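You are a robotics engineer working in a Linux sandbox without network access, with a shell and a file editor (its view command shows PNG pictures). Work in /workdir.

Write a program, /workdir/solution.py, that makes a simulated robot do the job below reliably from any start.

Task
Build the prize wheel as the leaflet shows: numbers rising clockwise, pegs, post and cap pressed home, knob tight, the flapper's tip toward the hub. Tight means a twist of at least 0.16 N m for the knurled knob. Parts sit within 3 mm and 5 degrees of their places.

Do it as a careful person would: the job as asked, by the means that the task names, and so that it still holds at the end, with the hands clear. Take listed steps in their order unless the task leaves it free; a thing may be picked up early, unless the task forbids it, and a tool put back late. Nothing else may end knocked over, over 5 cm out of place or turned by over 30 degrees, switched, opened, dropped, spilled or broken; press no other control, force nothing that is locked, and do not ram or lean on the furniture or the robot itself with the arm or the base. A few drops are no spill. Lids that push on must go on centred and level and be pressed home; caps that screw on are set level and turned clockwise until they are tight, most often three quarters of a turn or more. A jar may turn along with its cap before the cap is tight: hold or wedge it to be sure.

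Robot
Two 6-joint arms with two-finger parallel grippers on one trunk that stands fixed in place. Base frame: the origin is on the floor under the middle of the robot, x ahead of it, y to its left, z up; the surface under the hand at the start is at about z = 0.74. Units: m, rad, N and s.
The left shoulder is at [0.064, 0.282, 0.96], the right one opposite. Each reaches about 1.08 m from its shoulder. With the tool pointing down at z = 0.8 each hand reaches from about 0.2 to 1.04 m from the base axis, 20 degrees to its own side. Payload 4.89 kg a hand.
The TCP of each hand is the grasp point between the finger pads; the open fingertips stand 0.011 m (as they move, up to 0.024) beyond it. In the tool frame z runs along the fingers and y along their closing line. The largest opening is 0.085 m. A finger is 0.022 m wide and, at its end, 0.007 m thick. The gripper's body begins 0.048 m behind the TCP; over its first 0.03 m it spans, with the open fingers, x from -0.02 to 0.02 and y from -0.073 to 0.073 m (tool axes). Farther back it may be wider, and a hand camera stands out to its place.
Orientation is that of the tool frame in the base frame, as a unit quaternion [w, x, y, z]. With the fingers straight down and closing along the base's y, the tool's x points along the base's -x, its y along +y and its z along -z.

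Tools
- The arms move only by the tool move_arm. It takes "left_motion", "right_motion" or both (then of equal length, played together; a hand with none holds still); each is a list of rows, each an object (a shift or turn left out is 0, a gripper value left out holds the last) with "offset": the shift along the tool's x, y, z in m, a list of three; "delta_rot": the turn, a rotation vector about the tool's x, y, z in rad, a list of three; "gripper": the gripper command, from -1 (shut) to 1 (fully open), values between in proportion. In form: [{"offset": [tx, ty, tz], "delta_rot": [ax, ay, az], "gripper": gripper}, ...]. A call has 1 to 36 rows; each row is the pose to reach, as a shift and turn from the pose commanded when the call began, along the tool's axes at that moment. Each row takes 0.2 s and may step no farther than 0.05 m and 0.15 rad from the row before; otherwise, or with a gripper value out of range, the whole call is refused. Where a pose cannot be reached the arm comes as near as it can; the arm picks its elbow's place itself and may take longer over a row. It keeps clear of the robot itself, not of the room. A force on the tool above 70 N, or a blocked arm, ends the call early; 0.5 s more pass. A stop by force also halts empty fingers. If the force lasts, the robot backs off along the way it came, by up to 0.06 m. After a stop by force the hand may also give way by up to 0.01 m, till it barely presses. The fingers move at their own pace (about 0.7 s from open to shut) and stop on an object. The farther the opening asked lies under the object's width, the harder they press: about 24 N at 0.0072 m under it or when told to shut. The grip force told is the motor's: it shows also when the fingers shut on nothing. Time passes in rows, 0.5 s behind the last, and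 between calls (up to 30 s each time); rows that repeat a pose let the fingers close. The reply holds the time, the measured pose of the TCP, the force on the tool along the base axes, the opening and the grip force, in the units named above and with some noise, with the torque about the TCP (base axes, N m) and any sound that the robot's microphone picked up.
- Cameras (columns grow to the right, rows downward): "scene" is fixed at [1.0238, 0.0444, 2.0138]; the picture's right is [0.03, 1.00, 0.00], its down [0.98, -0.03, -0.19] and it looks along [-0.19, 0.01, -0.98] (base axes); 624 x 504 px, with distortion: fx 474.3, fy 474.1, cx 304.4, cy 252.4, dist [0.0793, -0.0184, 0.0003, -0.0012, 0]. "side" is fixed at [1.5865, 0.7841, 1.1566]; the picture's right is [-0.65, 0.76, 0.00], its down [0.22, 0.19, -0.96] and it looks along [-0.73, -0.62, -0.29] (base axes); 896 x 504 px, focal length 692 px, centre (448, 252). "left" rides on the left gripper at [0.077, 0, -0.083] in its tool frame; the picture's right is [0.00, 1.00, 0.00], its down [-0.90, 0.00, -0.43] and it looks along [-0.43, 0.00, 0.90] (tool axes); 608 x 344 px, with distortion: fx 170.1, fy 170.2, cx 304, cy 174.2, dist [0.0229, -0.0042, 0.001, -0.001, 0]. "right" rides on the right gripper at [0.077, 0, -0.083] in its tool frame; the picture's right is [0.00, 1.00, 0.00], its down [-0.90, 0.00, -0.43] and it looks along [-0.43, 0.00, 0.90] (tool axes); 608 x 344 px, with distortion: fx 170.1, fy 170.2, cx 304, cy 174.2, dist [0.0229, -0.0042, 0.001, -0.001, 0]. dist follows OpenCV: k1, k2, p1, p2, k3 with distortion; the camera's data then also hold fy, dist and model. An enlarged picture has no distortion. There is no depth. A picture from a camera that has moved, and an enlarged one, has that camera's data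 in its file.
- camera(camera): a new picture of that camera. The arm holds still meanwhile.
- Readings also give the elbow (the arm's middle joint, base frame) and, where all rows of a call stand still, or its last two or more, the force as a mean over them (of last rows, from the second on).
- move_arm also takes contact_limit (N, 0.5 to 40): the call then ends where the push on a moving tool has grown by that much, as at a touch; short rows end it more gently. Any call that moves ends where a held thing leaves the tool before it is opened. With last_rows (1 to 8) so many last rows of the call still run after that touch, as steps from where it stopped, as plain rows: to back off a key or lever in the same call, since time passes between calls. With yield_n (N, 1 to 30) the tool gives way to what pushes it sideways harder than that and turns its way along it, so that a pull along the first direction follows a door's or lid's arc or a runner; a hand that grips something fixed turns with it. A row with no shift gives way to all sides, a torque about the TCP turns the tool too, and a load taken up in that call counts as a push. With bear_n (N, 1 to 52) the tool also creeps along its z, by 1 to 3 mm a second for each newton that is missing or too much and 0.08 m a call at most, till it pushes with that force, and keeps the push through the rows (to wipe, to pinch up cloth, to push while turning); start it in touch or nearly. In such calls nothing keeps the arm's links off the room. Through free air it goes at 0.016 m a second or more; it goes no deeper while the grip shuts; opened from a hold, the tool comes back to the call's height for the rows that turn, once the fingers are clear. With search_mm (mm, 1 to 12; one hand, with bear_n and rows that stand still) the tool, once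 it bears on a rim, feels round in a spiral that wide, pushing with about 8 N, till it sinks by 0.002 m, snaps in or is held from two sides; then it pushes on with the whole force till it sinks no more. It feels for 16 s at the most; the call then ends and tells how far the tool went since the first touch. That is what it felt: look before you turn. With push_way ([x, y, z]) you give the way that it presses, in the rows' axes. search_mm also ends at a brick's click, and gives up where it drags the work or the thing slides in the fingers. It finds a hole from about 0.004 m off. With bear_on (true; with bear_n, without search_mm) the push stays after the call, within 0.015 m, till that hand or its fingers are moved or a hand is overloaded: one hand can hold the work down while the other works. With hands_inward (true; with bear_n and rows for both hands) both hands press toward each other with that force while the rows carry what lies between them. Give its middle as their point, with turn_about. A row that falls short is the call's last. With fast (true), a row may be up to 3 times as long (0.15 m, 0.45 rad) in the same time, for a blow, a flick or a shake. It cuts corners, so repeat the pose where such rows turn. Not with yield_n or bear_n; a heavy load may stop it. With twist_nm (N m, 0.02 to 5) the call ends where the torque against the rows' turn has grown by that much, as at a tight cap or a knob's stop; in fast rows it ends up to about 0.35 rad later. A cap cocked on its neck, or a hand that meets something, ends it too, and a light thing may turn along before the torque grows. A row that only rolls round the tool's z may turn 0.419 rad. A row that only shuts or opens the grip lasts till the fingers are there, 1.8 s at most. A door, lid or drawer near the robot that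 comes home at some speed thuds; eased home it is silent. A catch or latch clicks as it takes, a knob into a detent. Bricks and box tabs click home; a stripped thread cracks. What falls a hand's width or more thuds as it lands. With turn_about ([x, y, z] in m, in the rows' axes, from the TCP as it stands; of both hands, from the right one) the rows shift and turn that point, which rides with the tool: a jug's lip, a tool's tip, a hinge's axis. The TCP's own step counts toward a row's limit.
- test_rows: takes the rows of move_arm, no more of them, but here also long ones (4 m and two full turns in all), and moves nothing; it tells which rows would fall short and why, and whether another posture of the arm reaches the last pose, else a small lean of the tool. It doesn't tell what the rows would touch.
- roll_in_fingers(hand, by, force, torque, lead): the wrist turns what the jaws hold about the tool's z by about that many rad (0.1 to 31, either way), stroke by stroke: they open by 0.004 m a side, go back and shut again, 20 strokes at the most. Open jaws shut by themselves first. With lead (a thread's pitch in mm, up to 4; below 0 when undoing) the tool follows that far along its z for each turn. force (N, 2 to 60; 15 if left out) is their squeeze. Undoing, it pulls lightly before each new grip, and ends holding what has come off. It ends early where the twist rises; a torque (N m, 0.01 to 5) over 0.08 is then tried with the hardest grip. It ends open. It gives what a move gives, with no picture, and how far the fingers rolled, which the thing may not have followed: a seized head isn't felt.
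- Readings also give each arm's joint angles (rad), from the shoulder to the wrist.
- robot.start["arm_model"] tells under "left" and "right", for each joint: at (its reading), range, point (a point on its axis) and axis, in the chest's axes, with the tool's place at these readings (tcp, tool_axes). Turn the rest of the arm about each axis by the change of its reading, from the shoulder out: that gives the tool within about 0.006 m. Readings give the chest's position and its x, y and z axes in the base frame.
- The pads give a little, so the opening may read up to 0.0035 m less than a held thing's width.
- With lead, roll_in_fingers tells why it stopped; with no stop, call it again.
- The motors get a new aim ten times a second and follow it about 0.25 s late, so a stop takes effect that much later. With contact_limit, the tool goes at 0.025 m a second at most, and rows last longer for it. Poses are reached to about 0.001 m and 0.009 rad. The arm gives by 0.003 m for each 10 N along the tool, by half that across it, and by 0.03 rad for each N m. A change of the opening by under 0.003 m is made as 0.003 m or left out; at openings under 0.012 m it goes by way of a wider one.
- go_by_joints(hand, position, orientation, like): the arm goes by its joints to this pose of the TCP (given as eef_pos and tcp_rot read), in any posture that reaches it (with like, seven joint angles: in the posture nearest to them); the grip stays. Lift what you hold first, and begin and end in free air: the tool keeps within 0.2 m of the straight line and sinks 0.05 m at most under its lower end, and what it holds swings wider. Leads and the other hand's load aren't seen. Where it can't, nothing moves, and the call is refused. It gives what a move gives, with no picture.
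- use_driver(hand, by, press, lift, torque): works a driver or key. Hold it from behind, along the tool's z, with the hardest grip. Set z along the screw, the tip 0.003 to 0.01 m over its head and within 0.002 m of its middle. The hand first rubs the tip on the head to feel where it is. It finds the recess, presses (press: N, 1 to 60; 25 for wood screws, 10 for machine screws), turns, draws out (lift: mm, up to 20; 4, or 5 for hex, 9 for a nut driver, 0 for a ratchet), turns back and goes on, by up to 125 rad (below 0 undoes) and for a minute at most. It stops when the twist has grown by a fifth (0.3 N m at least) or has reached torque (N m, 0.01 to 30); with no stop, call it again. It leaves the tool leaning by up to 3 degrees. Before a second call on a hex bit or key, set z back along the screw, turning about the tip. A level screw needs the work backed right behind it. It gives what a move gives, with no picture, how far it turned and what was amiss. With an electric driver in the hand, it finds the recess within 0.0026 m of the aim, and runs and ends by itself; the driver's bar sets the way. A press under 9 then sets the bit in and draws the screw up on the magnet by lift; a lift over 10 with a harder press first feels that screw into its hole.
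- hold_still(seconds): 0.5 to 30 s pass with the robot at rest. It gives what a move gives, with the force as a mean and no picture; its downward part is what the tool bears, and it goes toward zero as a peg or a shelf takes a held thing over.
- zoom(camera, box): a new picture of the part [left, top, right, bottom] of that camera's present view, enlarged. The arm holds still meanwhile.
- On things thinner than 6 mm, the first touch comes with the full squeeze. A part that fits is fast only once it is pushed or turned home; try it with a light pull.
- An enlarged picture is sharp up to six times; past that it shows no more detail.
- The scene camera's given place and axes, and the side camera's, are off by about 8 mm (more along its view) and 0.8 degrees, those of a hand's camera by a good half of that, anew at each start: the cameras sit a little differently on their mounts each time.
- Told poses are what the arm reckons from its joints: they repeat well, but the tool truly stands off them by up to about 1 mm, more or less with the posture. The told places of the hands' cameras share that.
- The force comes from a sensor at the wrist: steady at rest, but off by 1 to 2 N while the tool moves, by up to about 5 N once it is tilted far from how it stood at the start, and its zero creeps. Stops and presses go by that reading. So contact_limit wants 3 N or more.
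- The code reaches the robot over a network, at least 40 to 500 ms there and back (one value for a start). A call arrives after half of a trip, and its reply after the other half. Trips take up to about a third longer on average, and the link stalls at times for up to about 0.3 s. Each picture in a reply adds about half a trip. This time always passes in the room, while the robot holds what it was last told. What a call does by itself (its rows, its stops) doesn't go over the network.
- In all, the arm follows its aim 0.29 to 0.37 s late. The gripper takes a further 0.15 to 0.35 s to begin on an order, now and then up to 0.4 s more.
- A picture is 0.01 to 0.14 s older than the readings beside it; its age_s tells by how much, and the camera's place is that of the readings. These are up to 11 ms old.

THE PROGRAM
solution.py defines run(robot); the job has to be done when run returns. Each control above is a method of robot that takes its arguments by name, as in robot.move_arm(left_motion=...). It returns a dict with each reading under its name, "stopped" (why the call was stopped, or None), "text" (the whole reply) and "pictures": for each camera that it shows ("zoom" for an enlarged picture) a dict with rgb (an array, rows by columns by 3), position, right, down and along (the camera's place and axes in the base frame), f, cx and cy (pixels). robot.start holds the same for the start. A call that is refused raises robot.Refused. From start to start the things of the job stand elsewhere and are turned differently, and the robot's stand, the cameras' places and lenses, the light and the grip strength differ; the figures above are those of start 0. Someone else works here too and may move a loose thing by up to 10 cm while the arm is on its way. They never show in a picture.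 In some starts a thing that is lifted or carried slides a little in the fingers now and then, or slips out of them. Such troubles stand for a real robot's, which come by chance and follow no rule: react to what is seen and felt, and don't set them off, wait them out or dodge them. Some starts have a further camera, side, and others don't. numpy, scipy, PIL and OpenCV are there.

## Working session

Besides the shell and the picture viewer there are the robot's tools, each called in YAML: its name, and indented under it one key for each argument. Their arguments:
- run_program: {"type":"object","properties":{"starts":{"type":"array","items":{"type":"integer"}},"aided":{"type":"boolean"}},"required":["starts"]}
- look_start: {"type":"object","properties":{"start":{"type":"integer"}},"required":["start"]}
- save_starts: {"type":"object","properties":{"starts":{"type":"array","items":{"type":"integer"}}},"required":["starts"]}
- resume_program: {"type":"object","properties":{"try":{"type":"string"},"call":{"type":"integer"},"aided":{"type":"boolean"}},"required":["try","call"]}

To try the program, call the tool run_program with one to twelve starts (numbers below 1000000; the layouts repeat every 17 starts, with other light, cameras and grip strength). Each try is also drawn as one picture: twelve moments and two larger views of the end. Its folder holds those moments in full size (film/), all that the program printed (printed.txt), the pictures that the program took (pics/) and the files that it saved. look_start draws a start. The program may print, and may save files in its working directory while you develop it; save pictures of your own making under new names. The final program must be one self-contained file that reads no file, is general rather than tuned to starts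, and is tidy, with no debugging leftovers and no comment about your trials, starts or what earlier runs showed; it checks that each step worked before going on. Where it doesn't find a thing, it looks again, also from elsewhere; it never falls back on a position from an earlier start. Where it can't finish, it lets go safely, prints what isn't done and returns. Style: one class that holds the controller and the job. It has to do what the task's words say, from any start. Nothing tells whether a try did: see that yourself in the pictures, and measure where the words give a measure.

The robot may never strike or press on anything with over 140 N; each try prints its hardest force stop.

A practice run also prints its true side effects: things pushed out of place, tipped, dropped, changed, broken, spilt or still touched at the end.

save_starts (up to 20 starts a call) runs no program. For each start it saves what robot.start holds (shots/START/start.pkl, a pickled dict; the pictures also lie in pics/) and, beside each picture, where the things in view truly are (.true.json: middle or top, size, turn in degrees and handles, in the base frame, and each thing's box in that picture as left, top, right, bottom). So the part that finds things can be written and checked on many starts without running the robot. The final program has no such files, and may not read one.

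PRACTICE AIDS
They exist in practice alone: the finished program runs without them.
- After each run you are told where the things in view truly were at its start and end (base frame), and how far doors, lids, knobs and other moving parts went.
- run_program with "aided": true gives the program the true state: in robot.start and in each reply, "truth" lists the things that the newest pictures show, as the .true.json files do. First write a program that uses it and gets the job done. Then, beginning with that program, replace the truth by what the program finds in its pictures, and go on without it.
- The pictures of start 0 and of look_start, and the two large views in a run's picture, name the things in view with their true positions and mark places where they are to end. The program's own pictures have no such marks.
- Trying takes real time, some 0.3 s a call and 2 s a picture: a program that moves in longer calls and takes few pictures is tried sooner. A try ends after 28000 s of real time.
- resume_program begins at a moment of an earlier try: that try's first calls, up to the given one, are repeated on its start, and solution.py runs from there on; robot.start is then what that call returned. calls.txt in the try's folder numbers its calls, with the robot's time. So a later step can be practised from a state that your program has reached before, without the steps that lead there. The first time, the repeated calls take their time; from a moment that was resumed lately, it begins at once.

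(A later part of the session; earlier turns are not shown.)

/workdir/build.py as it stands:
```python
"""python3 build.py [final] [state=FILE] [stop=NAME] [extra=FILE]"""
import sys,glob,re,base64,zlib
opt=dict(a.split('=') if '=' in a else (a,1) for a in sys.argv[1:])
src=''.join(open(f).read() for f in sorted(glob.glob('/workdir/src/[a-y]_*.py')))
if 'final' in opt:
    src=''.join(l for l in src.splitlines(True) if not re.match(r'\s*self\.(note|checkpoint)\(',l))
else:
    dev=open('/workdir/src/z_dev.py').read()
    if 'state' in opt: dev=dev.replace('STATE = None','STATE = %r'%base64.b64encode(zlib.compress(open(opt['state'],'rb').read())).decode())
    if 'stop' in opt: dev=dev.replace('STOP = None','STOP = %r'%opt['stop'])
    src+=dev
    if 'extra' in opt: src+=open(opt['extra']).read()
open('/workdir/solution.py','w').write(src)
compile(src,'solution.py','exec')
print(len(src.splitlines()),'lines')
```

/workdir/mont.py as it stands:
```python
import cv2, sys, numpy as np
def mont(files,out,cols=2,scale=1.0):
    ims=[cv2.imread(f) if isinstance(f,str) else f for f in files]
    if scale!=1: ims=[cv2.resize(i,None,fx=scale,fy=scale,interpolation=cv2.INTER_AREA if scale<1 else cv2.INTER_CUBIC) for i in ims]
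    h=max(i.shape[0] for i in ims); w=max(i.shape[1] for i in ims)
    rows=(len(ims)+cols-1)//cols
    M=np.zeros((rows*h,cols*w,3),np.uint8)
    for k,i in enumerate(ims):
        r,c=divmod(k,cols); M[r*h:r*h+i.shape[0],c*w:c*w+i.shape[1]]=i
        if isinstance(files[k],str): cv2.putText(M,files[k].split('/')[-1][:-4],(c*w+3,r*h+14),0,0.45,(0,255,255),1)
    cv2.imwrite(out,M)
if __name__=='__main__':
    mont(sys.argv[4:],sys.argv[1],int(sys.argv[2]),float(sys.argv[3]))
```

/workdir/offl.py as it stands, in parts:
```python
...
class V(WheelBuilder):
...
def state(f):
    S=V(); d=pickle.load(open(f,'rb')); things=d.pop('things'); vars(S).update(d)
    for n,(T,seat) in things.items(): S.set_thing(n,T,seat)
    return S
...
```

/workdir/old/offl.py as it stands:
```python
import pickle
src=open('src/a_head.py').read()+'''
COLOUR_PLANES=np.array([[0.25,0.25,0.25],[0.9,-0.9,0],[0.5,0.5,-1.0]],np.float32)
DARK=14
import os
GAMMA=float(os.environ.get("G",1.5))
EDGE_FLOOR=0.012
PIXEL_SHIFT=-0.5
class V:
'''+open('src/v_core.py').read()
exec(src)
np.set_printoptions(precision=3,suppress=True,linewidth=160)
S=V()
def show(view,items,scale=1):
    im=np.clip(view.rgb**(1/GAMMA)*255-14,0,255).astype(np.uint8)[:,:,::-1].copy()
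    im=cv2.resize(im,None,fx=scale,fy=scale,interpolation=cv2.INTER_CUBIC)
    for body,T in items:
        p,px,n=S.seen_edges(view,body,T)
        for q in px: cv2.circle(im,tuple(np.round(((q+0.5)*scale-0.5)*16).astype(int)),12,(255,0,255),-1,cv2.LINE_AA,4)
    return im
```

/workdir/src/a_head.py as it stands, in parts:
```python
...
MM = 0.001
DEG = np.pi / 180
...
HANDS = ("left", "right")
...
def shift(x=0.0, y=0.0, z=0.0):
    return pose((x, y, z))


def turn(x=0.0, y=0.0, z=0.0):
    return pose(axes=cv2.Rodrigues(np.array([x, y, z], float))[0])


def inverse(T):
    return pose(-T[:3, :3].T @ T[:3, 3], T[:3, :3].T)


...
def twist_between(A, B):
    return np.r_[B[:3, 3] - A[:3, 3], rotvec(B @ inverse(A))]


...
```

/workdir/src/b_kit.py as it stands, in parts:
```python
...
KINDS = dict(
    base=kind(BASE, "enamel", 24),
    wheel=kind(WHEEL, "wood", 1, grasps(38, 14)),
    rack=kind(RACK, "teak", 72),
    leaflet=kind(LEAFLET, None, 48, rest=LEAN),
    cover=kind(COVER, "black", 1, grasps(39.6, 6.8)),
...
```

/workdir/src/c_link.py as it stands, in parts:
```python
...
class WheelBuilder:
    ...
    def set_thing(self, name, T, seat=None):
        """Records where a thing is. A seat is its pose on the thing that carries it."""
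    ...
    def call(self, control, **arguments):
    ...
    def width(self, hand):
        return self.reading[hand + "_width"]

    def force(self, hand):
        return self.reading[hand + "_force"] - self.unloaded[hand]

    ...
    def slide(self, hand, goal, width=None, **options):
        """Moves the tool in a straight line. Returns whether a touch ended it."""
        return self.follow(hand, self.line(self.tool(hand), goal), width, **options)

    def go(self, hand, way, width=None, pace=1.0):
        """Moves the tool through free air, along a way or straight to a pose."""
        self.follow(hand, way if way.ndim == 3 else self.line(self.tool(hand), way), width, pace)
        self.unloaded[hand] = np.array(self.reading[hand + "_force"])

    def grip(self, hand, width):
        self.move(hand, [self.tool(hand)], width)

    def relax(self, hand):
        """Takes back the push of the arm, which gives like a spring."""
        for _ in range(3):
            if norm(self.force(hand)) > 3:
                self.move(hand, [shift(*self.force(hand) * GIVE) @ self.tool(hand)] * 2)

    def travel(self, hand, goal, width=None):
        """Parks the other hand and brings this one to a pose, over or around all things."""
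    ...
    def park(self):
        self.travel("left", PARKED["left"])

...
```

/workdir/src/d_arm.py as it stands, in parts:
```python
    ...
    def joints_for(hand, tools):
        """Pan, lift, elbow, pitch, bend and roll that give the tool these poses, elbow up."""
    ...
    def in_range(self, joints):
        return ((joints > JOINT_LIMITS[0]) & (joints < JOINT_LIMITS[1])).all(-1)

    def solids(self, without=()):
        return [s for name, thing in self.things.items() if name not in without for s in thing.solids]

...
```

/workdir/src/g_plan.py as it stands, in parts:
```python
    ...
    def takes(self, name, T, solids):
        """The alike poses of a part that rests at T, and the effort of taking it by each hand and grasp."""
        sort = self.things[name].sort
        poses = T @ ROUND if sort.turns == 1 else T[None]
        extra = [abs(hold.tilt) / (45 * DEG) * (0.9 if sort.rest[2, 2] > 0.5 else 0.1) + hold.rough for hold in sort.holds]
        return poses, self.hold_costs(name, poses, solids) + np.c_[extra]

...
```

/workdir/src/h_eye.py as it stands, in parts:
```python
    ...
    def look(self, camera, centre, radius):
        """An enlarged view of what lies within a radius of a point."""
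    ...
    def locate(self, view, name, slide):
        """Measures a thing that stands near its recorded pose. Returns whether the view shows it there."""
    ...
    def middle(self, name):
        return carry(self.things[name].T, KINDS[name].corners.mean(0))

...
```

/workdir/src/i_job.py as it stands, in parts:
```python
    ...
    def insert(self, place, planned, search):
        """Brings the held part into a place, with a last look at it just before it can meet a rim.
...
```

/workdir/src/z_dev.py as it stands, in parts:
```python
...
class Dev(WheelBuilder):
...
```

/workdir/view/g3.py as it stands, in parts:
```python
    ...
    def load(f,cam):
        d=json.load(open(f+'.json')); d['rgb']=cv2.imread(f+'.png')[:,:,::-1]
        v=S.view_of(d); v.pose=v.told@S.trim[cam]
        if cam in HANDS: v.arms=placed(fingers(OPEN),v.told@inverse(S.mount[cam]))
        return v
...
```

```bash
cd /workdir && cat > view/m1.py <<'EOF'
import sys; sys.path.insert(0,'/workdir')
from offl import *
S=state('runs/043_start213/state0475.pkl'); S.doubt=0
L=S.things['leaflet'].T
print('table',S.table)
for dy in (-0.3,-0.2,0,0.05,0.08,0.12,0.16,0.2,0.25,0.3):
    S.set_thing('leaflet',shift(y=dy)@L)
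    t=S.takes('peg 2',S.things['peg 2'].T,S.solids(['peg 2']))[1].min(2)
    k,g=np.unravel_index(t.argmin(),t.shape); h=KINDS['peg 2'].holds[g]
    print(dy,t.min().round(2),HANDS[k],round(h.tilt/DEG),h.width,h.rough,np.isfinite(t).sum())
S=state('runs/043_start213/state0063.pkl'); L=S.things['leaflet'].T
for dy in (0,0.04,0.08,0.12,0.16,0.2,0.25,0.3):
    S.set_thing('leaflet',shift(y=dy)@L)
    t=S.takes('peg 2',S.things['peg 2'].T,S.solids(['peg 2']))[1].min(2)
    k,g=np.unravel_index(t.argmin(),t.shape); h=KINDS['peg 2'].holds[g]
    print(dy,t.min().round(2),HANDS[k],round(h.tilt/DEG),h.width,h.rough,np.isfinite(t).sum())
# free travel in each layout
for s in range(17):
    G=pickle.load(open(f'survey/layout{s}.pkl','rb')); S=V()
    for n,T in G.items(): S.set_thing(n,T)
    L=G['leaflet']; out=[]
    for n in G:
        if n=='leaflet': continue
        p=np.vstack([q.corners for q in S.things[n].solids])-L[:3,3]
        if p[:,0].min()<0.012: out.append((round(float((p[:,1].min()-0.21) if p[0,1]>0 else (p[:,1].max()+0.21)),2),n,round(float(p[:,0].min()),3)))
    print(s,(L[:2,3]).round(2),sorted(out))
EOF
python3 view/m1.py; python3 - <<'EOF'
import pickle,glob
d=pickle.load(open(sorted(glob.glob('/workdir/shots/*/start.pkl'))[0],'rb'))
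print([j['range'] for j in (d['arm_model']['right']['joints'] if 'joints' in d['arm_model']['right'] else [])] or d['arm_model']['right'])
EOF
```

```text
table [[ 0.41  -0.712]
 [ 1.246  0.472]]
-0.3 inf left -45 0.01 False 0
-0.2 inf left -45 0.01 False 0
0 inf left -45 0.01 False 0
0.05 inf left -45 0.01 False 0
0.08 inf left -45 0.01 False 0
0.12 2.37 right -45 0.01 False 8
0.16 0.77 right -45 0.01 False 12
0.2 0.77 right -45 0.01 False 12
0.25 0.77 right -45 0.01 False 12
0.3 0.77 right -45 0.01 False 12
0 1.82 right -40 0.006 True 6
0.04 1.8 right -40 0.006 True 6
0.08 1.77 right -40 0.006 True 6
0.12 1.37 right -40 0.006 True 20
0.16 0.31 right 45 0.01 False 34
0.2 0.24 right -35 0.01 False 38
0.25 0.24 right -35 0.01 False 38
0.3 0.24 right -35 0.01 False 38
0 [ 0.51 -0.02] [(-0.16, 'cover', -0.088), (0.24, 'segment 2', -0.032)]
1 [ 0.84 -0.03] [(-0.27, 'segment 2', -0.163), (-0.24, 'segment 1', -0.347), (-0.17, 'segment 5', -0.12), (-0.08, 'peg 5', -0.166), (-0.07, 'bearing', -0.446), (-0.07, 'peg 4', -0.318), (-0.05, 'cap', -0.211), (-0.03, 'peg 1', -0.034), (-0.02, 'segment 3', -0.158), (0.02, 'segment 4', -0.334), (0.04, 'peg 2', -0.208), (0.07, 'cover', -0.027), (0.07, 'knob', -0.49), (0.08, 'wheel', -0.402), (0.11, 'flapper', -0.099), (0.12, 'peg 3', -0.375), (0.18, 'post', -0.071), (0.19, 'peg 6', -0.047), (0.28, 'segment 6', -0.484), (0.32, 'base', -0.323), (0.42, 'rack', -0.079)]
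2 [ 0.56 -0.12] [(-0.08, 'cover', -0.094), (0.04, 'flapper', -0.117), (0.18, 'segment 6', -0.008), (0.21, 'peg 1', 0.009)]
3 [ 0.46 -0.01] [(-0.15, 'cover', -0.011), (0.02, 'segment 4', -0.059)]
4 [ 0.56 -0.11] [(-0.08, 'peg 2', -0.149), (0.06, 'segment 4', -0.069), (0.21, 'segment 5', -0.072)]
5 [ 0.52 -0.  ] [(-0.22, 'cover', -0.016), (-0.03, 'peg 3', -0.02), (0.06, 'segment 4', -0.055)]
6 [ 0.56 -0.12] [(-0.09, 'cover', -0.024), (-0.05, 'peg 1', 0.011), (0.06, 'segment 2', -0.04)]
7 [ 0.56 -0.07] [(-0.06, 'cover', -0.11), (0.02, 'segment 4', -0.033)]
8 [ 0.51 -0.12] [(-0.16, 'cover', -0.002), (-0.06, 'peg 4', -0.003), (-0.04, 'peg 5', -0.126), (0.08, 'segment 1', -0.026)]
9 [ 0.61 -0.12] [(-0.19, 'cover', 0.002), (-0.12, 'peg 1', -0.022), (0.17, 'segment 2', 0.01)]
10 [ 0.56 -0.02] [(-0.17, 'cover', -0.025), (0.04, 'segment 2', -0.127), (0.18, 'segment 5', -0.024)]
11 [ 0.63 -0.11] [(-0.13, 'cover', -0.051), (-0.05, 'peg 2', -0.085), (0.08, 'segment 1', -0.012), (0.17, 'segment 2', -0.082)]
12 [ 0.51 -0.06] [(-0.12, 'cover', -0.078), (-0.06, 'peg 5', -0.002), (0.07, 'segment 4', -0.064)]
13 [ 0.52 -0.02] [(-0.04, 'cover', -0.149), (0.07, 'segment 2', -0.006), (0.18, 'knob', 0.008)]
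14 [ 0.56 -0.06] [(0.08, 'segment 4', -0.073), (0.09, 'peg 2', 0.012), (0.24, 'segment 2', 0.008)]
15 [ 0.51 -0.16] [(-0.14, 'cover', 0.011), (0.1, 'segment 4', -0.04)]
16 [ 0.51 -0.12] [(-0.17, 'cover', -0.004)]
{'at': [0.27541, 0.12828, 0.0, 1.64969, 1.77814, 1.56992, 0.27559], 'range': [[-2.96706, 2.96706], [-1.65806, 1.95477], [0.0, 0.0], [0.03491, 2.86234], [-1.15192, 4.76475], [-2.96706, 2.96706], [-3.05433, 3.05433]], 'point': [[0.06, -0.42, 0.0], [0.0225, -0.2872, 0.0], [0.0225, -0.2872, 0.0], [0.1104, -0.3985, 0.4215], [0.4796, -0.2942, 0.3409], [0.445, -0.1719, 0.3409], [0.5413, -0.1447, 0.2409]], 'axis': [[0.0, 0.0, 1.0], [-0.2719, 0.9623, 0.0], [0.0, 0.0, 0.0], [-0.2719, 0.9623, 0.0], [0.2719, -0.9623, 0.0], [-0.9623, -0.2719, -0.0003], [0.0, 0.0009, -1.0]], 'slides': [False, False, False, False, False, False, False], 'tcp': [0.5413, -0.1445, 0.0989], 'tool_axes': [[-1.0, 0.0001, 0.0], [0.0001, 1.0, 0.0009], [0.0, 0.0009, -1.0]]}
```

```bash
cd /workdir && python3 mont.py view/m.png 2 1 runs/043_start213/pics/000_left.png runs/043_start213/pics/000_right.png runs/043_start211/pics/000_left.png runs/043_start211/pics/000_right.png start0/pics/000_left.png start0/pics/000_right.png; ls runs/043_start213/pics | head -8; ls runs/043_start211/pics | head -8
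```

```text
000_left.json
000_left.png
000_right.json
000_right.png
000_scene.json
000_scene.png
000_side.json
000_side.png
000_left.json
000_left.png
000_right.json
000_right.png
000_scene.json
000_scene.png
000_side.json
000_side.png
```

View /workdir/view/m.png

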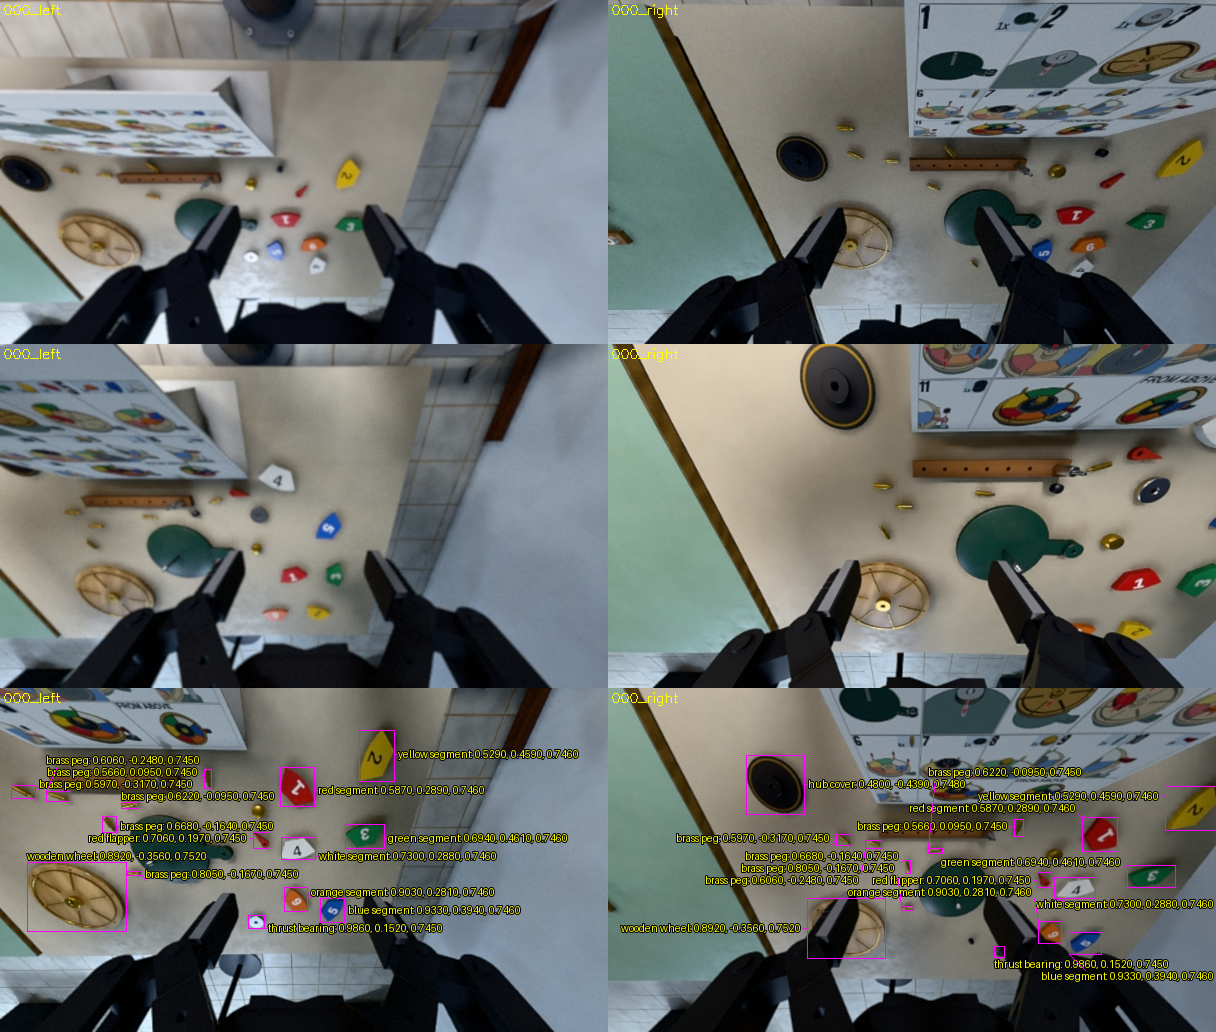

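```bash
cd /workdir && cat > view/x_leaf.py <<'EOF'


def experiment(self):
    L = self.things["leaflet"].T
    hand = "left"
    opts = [L @ shift(-308 * MM + 2 * MM, 0, -1.5 * MM) @ turn(y=90 * DEG) @ turn(z=s * 90 * DEG) for s in (-1, 1)]
    for o in opts:
        print(self.joints_for(hand, o), self.in_range(self.joints_for(hand, o)))
    tool = min(opts, key=lambda o: abs(self.joints_for(hand, o)[5]))
    self.travel(hand, tool @ shift(z=-0.09), 40 * MM)
    cv2.imwrite("x0.png", self.call("camera", camera=hand)["pictures"][hand]["rgb"][:, :, ::-1])
    self.go(hand, tool @ shift(z=-0.035))
    cv2.imwrite("x1.png", self.call("camera", camera=hand)["pictures"][hand]["rgb"][:, :, ::-1])
    print("touch", self.slide(hand, tool, contact_limit=4), self.force(hand))
    cv2.imwrite("x2.png", self.call("camera", camera=hand)["pictures"][hand]["rgb"][:, :, ::-1])
    self.grip(hand, 0)
    print("gripped", self.width(hand), self.force(hand), self.reading[hand + "_ft_torque"], twist_between(tool, self.tool(hand)) / MM)
    cv2.imwrite("x3.png", self.call("camera", camera=hand)["pictures"][hand]["rgb"][:, :, ::-1])
    for k in range(1, 5):
        t = self.slide(hand, shift(*L[:3, 1] * 0.035 * k) @ tool, contact_limit=25)
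        print("slid", k, t, self.width(hand), self.force(hand), self.reading[hand + "_ft_torque"])
    cv2.imwrite("x4.png", self.call("camera", camera="scene")["pictures"]["scene"]["rgb"][:, :, ::-1])
    self.relax(hand)
    self.grip(hand, 30 * MM)
    self.go(hand, self.tool(hand) @ shift(z=-0.06))
    self.set_thing("leaflet", shift(*L[:3, 1] * 0.14) @ L)
    self.park()
    self.locate(self.look("scene", self.middle("leaflet"), 0.3), "leaflet", 15 * MM)
    print("off", twist_between(shift(*L[:3, 1] * 0.14) @ L, self.things["leaflet"].T) / MM)
    tool2 = self.things["leaflet"].T @ inverse(L) @ tool
    self.travel(hand, tool2 @ shift(z=-0.06), 40 * MM)
    print("touch", self.slide(hand, tool2, contact_limit=4), self.force(hand))
    self.grip(hand, 0)
    print("gripped", self.width(hand), self.force(hand))
    self.slide(hand, tool, pace=0.3)
    print("back", self.width(hand), self.force(hand))
    self.relax(hand)
    self.grip(hand, 30 * MM)
    self.go(hand, self.tool(hand) @ shift(z=-0.06))
    self.set_thing("leaflet", L)
    self.park()
    self.locate(self.look("scene", self.middle("leaflet"), 0.3), "leaflet", 15 * MM)
    print("off", twist_between(L, self.things["leaflet"].T) / MM)


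Dev.build = experiment
EOF
python3 build.py state=runs/043_start213/state0063.pkl extra=view/x_leaf.py
```

```text
1974 lines
```

resume_program:
  try: "043_start213"
  call: 63

```text
start 213: the program ran to its end; ended at 140 s after 25 calls; force stops 0; side effects: none; picture: runs/044_start213/film.png
truly, at the start (base frame, m): thrust bearing middle [0.991, -0.019, 0.745], turned -81.0 degrees; wooden wheel middle [0.918, -0.498, 0.752], turned -18.0 degrees; red segment middle [0.826, 0.111, 0.746], turned -89.0 degrees; yellow segment middle [0.668, 0.29, 0.746], turned -16.0 degrees; green segment middle [0.845, 0.319, 0.746], turned 87.0 degrees; white segment middle [1.039, 0.219, 0.746], turned -9.0 degrees; blue segment middle [0.964, 0.07, 0.746], turned -172.0 degrees; orange segment middle [0.933, 0.198, 0.746], turned 106.0 degrees; hub cover middle [0.666, -0.574, 0.748], turned 56.0 degrees; red flapper middle [0.72, 0.162, 0.745], turned -40.0 degrees; brass peg middle [0.738, -0.269, 0.745], turned -112.0 degrees; brass peg middle [0.654, -0.453, 0.745], turned -113.0 degrees; brass peg middle [0.667, -0.371, 0.745], turned 85.0 degrees; brass peg middle [0.593, -0.464, 0.745], turned -94.0 degrees; brass peg middle [1.02, -0.126, 0.745], turned 44.0 degrees; brass peg middle [0.645, -0.238, 0.745], turned 133.0 degrees
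truly, at the end (base frame, m): thrust bearing middle [0.84, -0.14, 0.767], turned -81.0 degrees; wooden wheel middle [0.918, -0.498, 0.752], turned -18.0 degrees; red segment middle [0.826, 0.111, 0.746], turned -89.0 degrees; yellow segment middle [0.668, 0.29, 0.746], turned -16.0 degrees; green segment middle [0.845, 0.319, 0.746], turned 87.0 degrees; white segment middle [1.039, 0.219, 0.746], turned -9.0 degrees; blue segment middle [0.964, 0.07, 0.746], turned -172.0 degrees; orange segment middle [0.933, 0.198, 0.746], turned 106.0 degrees; hub cover middle [0.666, -0.574, 0.748], turned 56.0 degrees; red flapper middle [0.72, 0.162, 0.745], turned -40.0 degrees; brass peg middle [0.738, -0.269, 0.745], turned -112.0 degrees; brass peg middle [0.654, -0.453, 0.745], turned -113.0 degrees; brass peg middle [0.667, -0.371, 0.745], turned 85.0 degrees; brass peg middle [0.593, -0.464, 0.745], turned -94.0 degrees; brass peg middle [1.02, -0.126, 0.745], turned 44.0 degrees; brass peg middle [0.645, -0.238, 0.745], turned 133.0 degrees
.06] [ 0.04  0.68 -0.09  5.09 -7.49  5.46]
slid 1 False 0.0032 [-0.6 -0.4  0. ] [0.45, -0.25, 0.01]
slid 2 False 0.0032 [-1.  -0.4  0.7] [0.61, -0.4, 0.05]
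slid 3 False 0.0032 [-0.8 -1.4  1.7] [0.58, -0.43, -0.07]
slid 4 False 0.0032 [ 0.2 -1.1  0.8] [0.53, -0.4, -0.08]
[80 121s] locate leaflet 0.9991 (611.8 17.8 -0.1 h0.1 t61.0) v008
off [ 0.51 -1.56 -0.04  0.   -0.   -1.97]
touch False [-0.1 -0.5  0.4]
gripped 0.0027 [-0.5 -0.4  0.2]
back 0.0027 [ 0.4 -0.2 -0.4]
[88 140s] locate leaflet 0.9993 (612.4 -118.9 -0.1 h0.7 t61.0) v009
off [ 0.72  1.73 -0.04 -0.   -0.    9.81]
real 35 s, 88 calls
```

```bash
cd /workdir && grep -v '^ *$' runs/044_start213/printed.txt | head; python3 mont.py view/m.png 2 1 runs/044_start213/x?.png
```

```text
[ 0.87  0.36  1.66 -0.34  1.95  2.37] True
[ 0.87  0.36  1.66 -0.34  1.95 -0.77] True
touch False [-0.4  0.3 -0.2]
gripped 0.0032 [-0.5 -0.1 -0.3] [0.15, -0.18, -0.06] [ 0.04  0.68 -0.09  5.09 -7.49  5.46]
slid 1 False 0.0032 [-0.6 -0.4  0. ] [0.45, -0.25, 0.01]
slid 2 False 0.0032 [-1.  -0.4  0.7] [0.61, -0.4, 0.05]
slid 3 False 0.0032 [-0.8 -1.4  1.7] [0.58, -0.43, -0.07]
slid 4 False 0.0032 [ 0.2 -1.1  0.8] [0.53, -0.4, -0.08]
[80 121s] locate leaflet 0.9991 (611.8 17.8 -0.1 h0.1 t61.0) v008
off [ 0.51 -1.56 -0.04  0.   -0.   -1.97]
```

View /workdir/view/m.png

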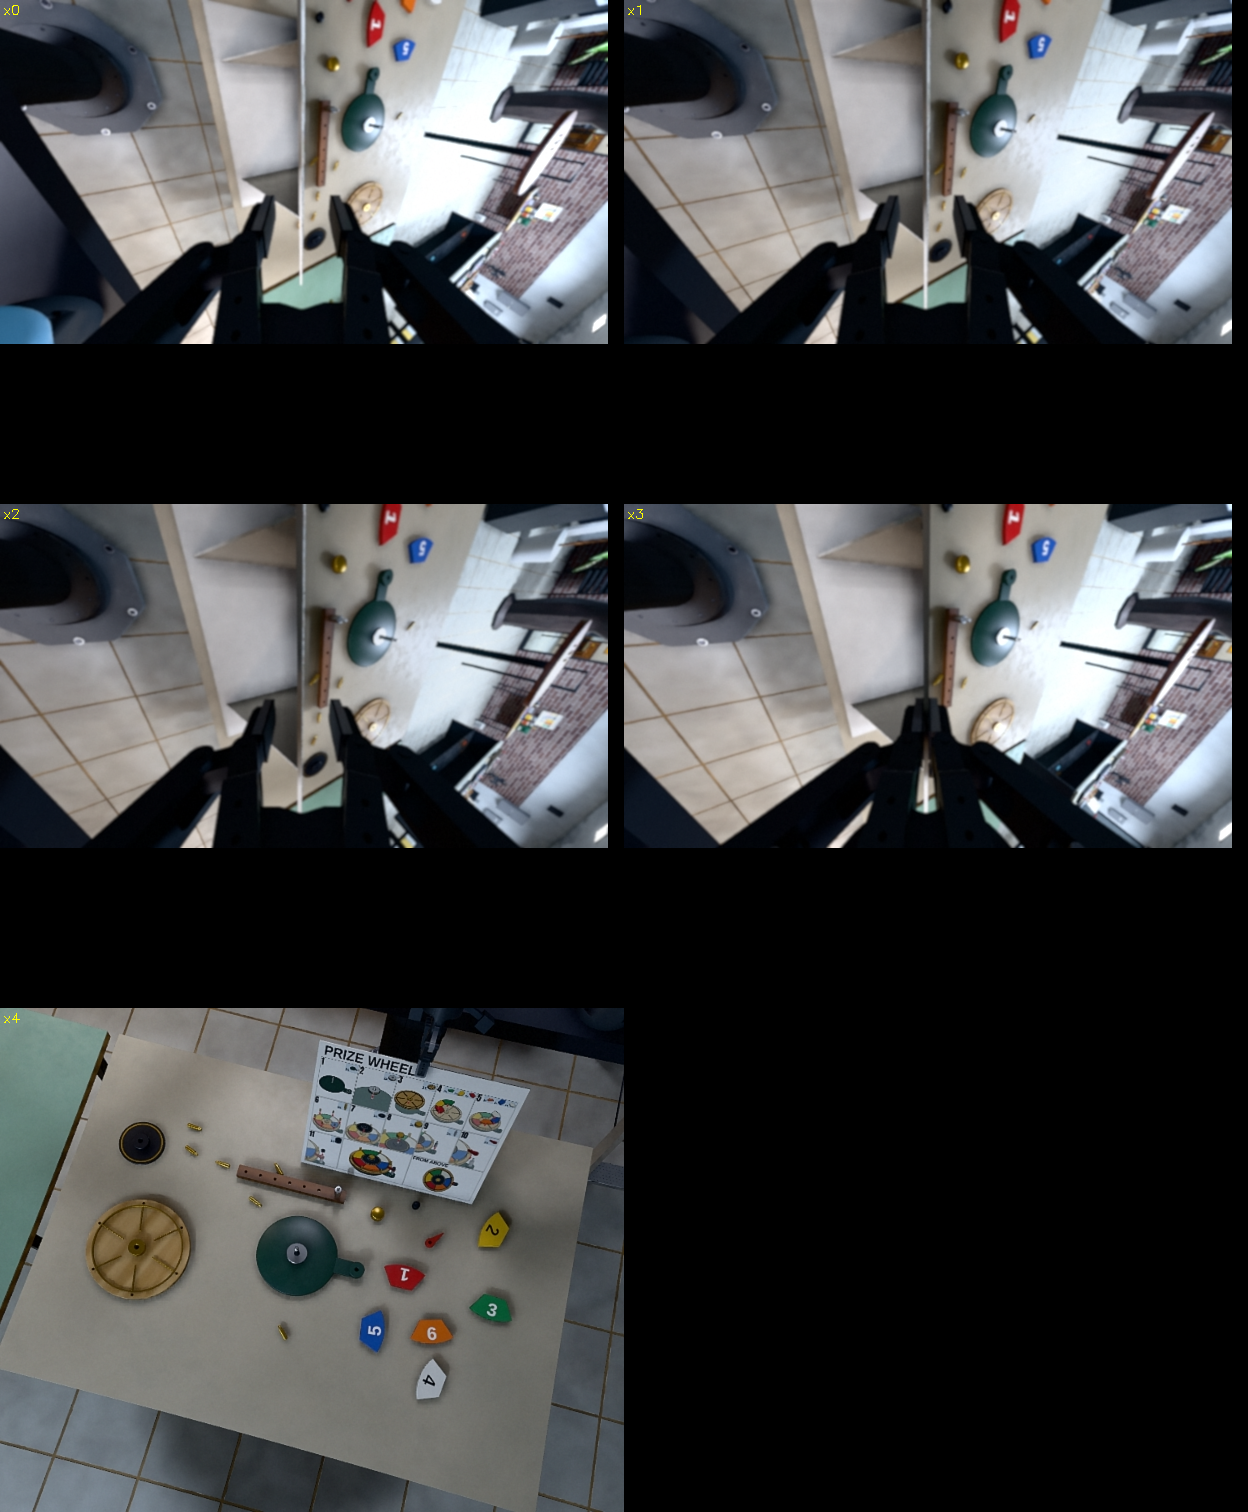

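```bash
cd /workdir && python3 - <<'EOF'
import glob,re,collections
st=collections.defaultdict(list)
for d in sorted(glob.glob('runs/0[34]*')):
    if int(d[5:8])<34: continue
    try: L=[l for l in open(d+'/printed.txt').read().splitlines() if l.strip()]
    except: continue
    for k,l in enumerate(L):
        m=re.search(r'plan (\w+)( \d)? (left|right) (rough tilt \S+ w\d+|DRAG)',l)
        g=re.search(r'plan (\w+)( \d)? (left|right) .*cost (\S+)',l)
        if m or (g and float(g[4])>6):
            nxt=[]
            for x in L[k+1:]:
                if x.startswith('== check'): break
                nxt.append(x)
            t=' '.join(nxt); s=re.search(r'Setback: (.*?)\.',t)
            res=s[1] if s else 'ok' if 'laid' in t or 'down' in t or (m and m[4]=='DRAG') else 'replan'
            st[(g[1],m[4] if m else 'costly')].append((d[5:].replace('start',''),g[4],res))
for k,v in sorted(st.items()):
    print(k,collections.Counter(x[2] for x in v).most_common(),[x[:2] for x in v if x[2] not in('ok','replan') or float(x[1])>9])
EOF
python3 t_plan.py 0 2 3 4 5 6 7 8 9 10 11 12 13 14 15 16
```

```text
('flapper', 'DRAG') [('ok', 3)] [('039_173', '21.5'), ('039_173', '21.5')]
('knob', 'rough tilt -38 w33') [('ok', 1)] []
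('peg', 'DRAG') [('ok', 22)] []
('peg', 'rough tilt -15 w10') [('replan', 5), ("the peg 6 isn't where it was", 1)] [('039_176', '12.8'), ('039_176', '12.7'), ('039_176', '13.2')]
('peg', 'rough tilt -40 w10') [('replan', 3)] []
('peg', 'rough tilt -40 w6') [('ok', 7), ('replan', 2), ('the fingers missed the peg 1', 1), ('the fingers missed the peg 2', 1)] [('038_43', '4.3'), ('043_213', '4.4')]
('peg', 'rough tilt 0 w10') [('replan', 2), ("the peg 6 isn't where it was", 1)] [('039_176', '5.5')]
('peg', 'rough tilt 15 w10') [('ok', 5), ("the peg 5 isn't where it was", 1)] [('043_213', '3.7')]
('peg', 'rough tilt 40 w10') [('replan', 2)] []
('peg', 'rough tilt 40 w6') [('replan', 2)] []
('peg', 'rough tilt 45 w10') [('ok', 1)] []
('segment', 'DRAG') [('ok', 14)] []
0 5s EARLY peg2:L+0/2.5>(0.64,0.27) EARLY peg3:R+0/2.5>(0.56,0.17) peg5:R+0/2.8>(0.54,0.26) peg1:L+0/3.8>(0.62,0.46)
2 9s EARLY peg4:R+0/2.5>(0.61,-0.55) peg6:R+25/1.9 peg2:L+0/2.6>(0.61,0.30) peg5:R+0/2.7>(0.61,0.15) peg3:L+0/3.8>(0.61,0.15) peg1:R+20/2.7>(0.59,-0.59)
3 5s peg2:L-15~/3.9>(0.57,0.36) peg3:L+15~/4.2>(0.53,0.22)
4 8s EARLY peg5:L+35/2.8>(0.61,0.24) peg4:R+0/2.8>(0.55,-0.46) peg3:R+0/3.7>(0.61,0.09) peg2:R+35/3.0>(0.60,-0.58)
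5 6s EARLY peg2:R-15/2.6>(0.66,-0.26) EARLY peg4:R+0/2.5>(0.58,-0.28) EARLY peg6:L-20/2.6>(0.62,-0.21) peg1:R+0/2.9>(0.56,0.24) peg5:R-15/3.8>(0.60,0.29)
6 3s seg5:L-12/1.5T60 seg6:LDRAG(-0.14,-0.02)/6.1 peg4:L+25/3.0T-30 peg1:R+20/2.9>(0.59,-0.62)
7 3s EARLY peg3:L-40~/3.7>(0.65,0.19) EARLY peg6:R+0/2.5>(0.63,0.14) seg2:LDRAG(-0.14,-0.02)/6.1 seg6:LDRAG(-0.14,0.03)/6.3 peg5:L+35/1.5T60
8 3s seg6:L-24/1.7T90 peg1:L+25/2.5T-60 peg5:R-45/3.5>(0.66,-0.46)
9 4s EARLY peg3:R-40~/4.3>(0.72,-0.47) seg4:L-35/1.9T-120 seg5:L-24/1.6T-30 peg5:R+35/1.8T-30 peg1:R+0/2.8>(0.56,-0.46) peg4:R+15~/4.8>(0.52,0.23)
10 7s peg6:L+25/1.7 peg5:L+0/2.7>(0.63,0.42) peg1:R+0/2.8>(0.67,-0.36) peg2:L-40/3.1>(0.68,0.22) peg4:R+15~/4.8>(0.63,0.19)
11 5s EARLY knob:R-38~/5.6>(0.68,-0.64) EARLY flar:LDRAG(-0.03,0.03)/5.4 seg3:LDRAG(-0.09,0.10)/6.1 seg5:L-12/1.6T150 peg3:R+0/2.8>(0.50,-0.59) peg4:R+0/3.8>(0.64,0.21) peg2:R-20/2.9>(0.56,-0.64)
12 4s EARLY peg1:R-15/2.6>(0.55,0.11) EARLY peg6:R+0/2.5>(0.52,0.16) peg4:R+25/2.7T60 peg2:L+0/2.7>(0.66,0.41)
13 2s EARLY peg5:R+0/2.5>(0.56,0.09) EARLY peg6:R+0/2.5>(0.54,0.15) peg1:L+35/1.6T60
14 3s EARLY peg5:R-35/2.8>(0.67,-0.32) seg6:L-24/1.7T-30 peg2:R+20/2.8>(0.61,0.17) peg1:R+25/3.2T-120
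15 4s seg3:L-45/1.9 seg5:LDRAG(-0.13,0.04)/6.2 seg6:LDRAG(-0.14,-0.03)/6.8 peg3:R+35/1.9T60 peg5:L+0/2.6>(0.60,0.27)
16 5s EARLY seg6:R-12/2.8>(0.70,-0.64) EARLY peg2:L+0/2.5>(0.66,0.28) EARLY peg6:R+0/2.5>(0.62,0.03) peg5:R+25/1.9T60 peg1:R+0/2.7>(0.56,0.09)
```

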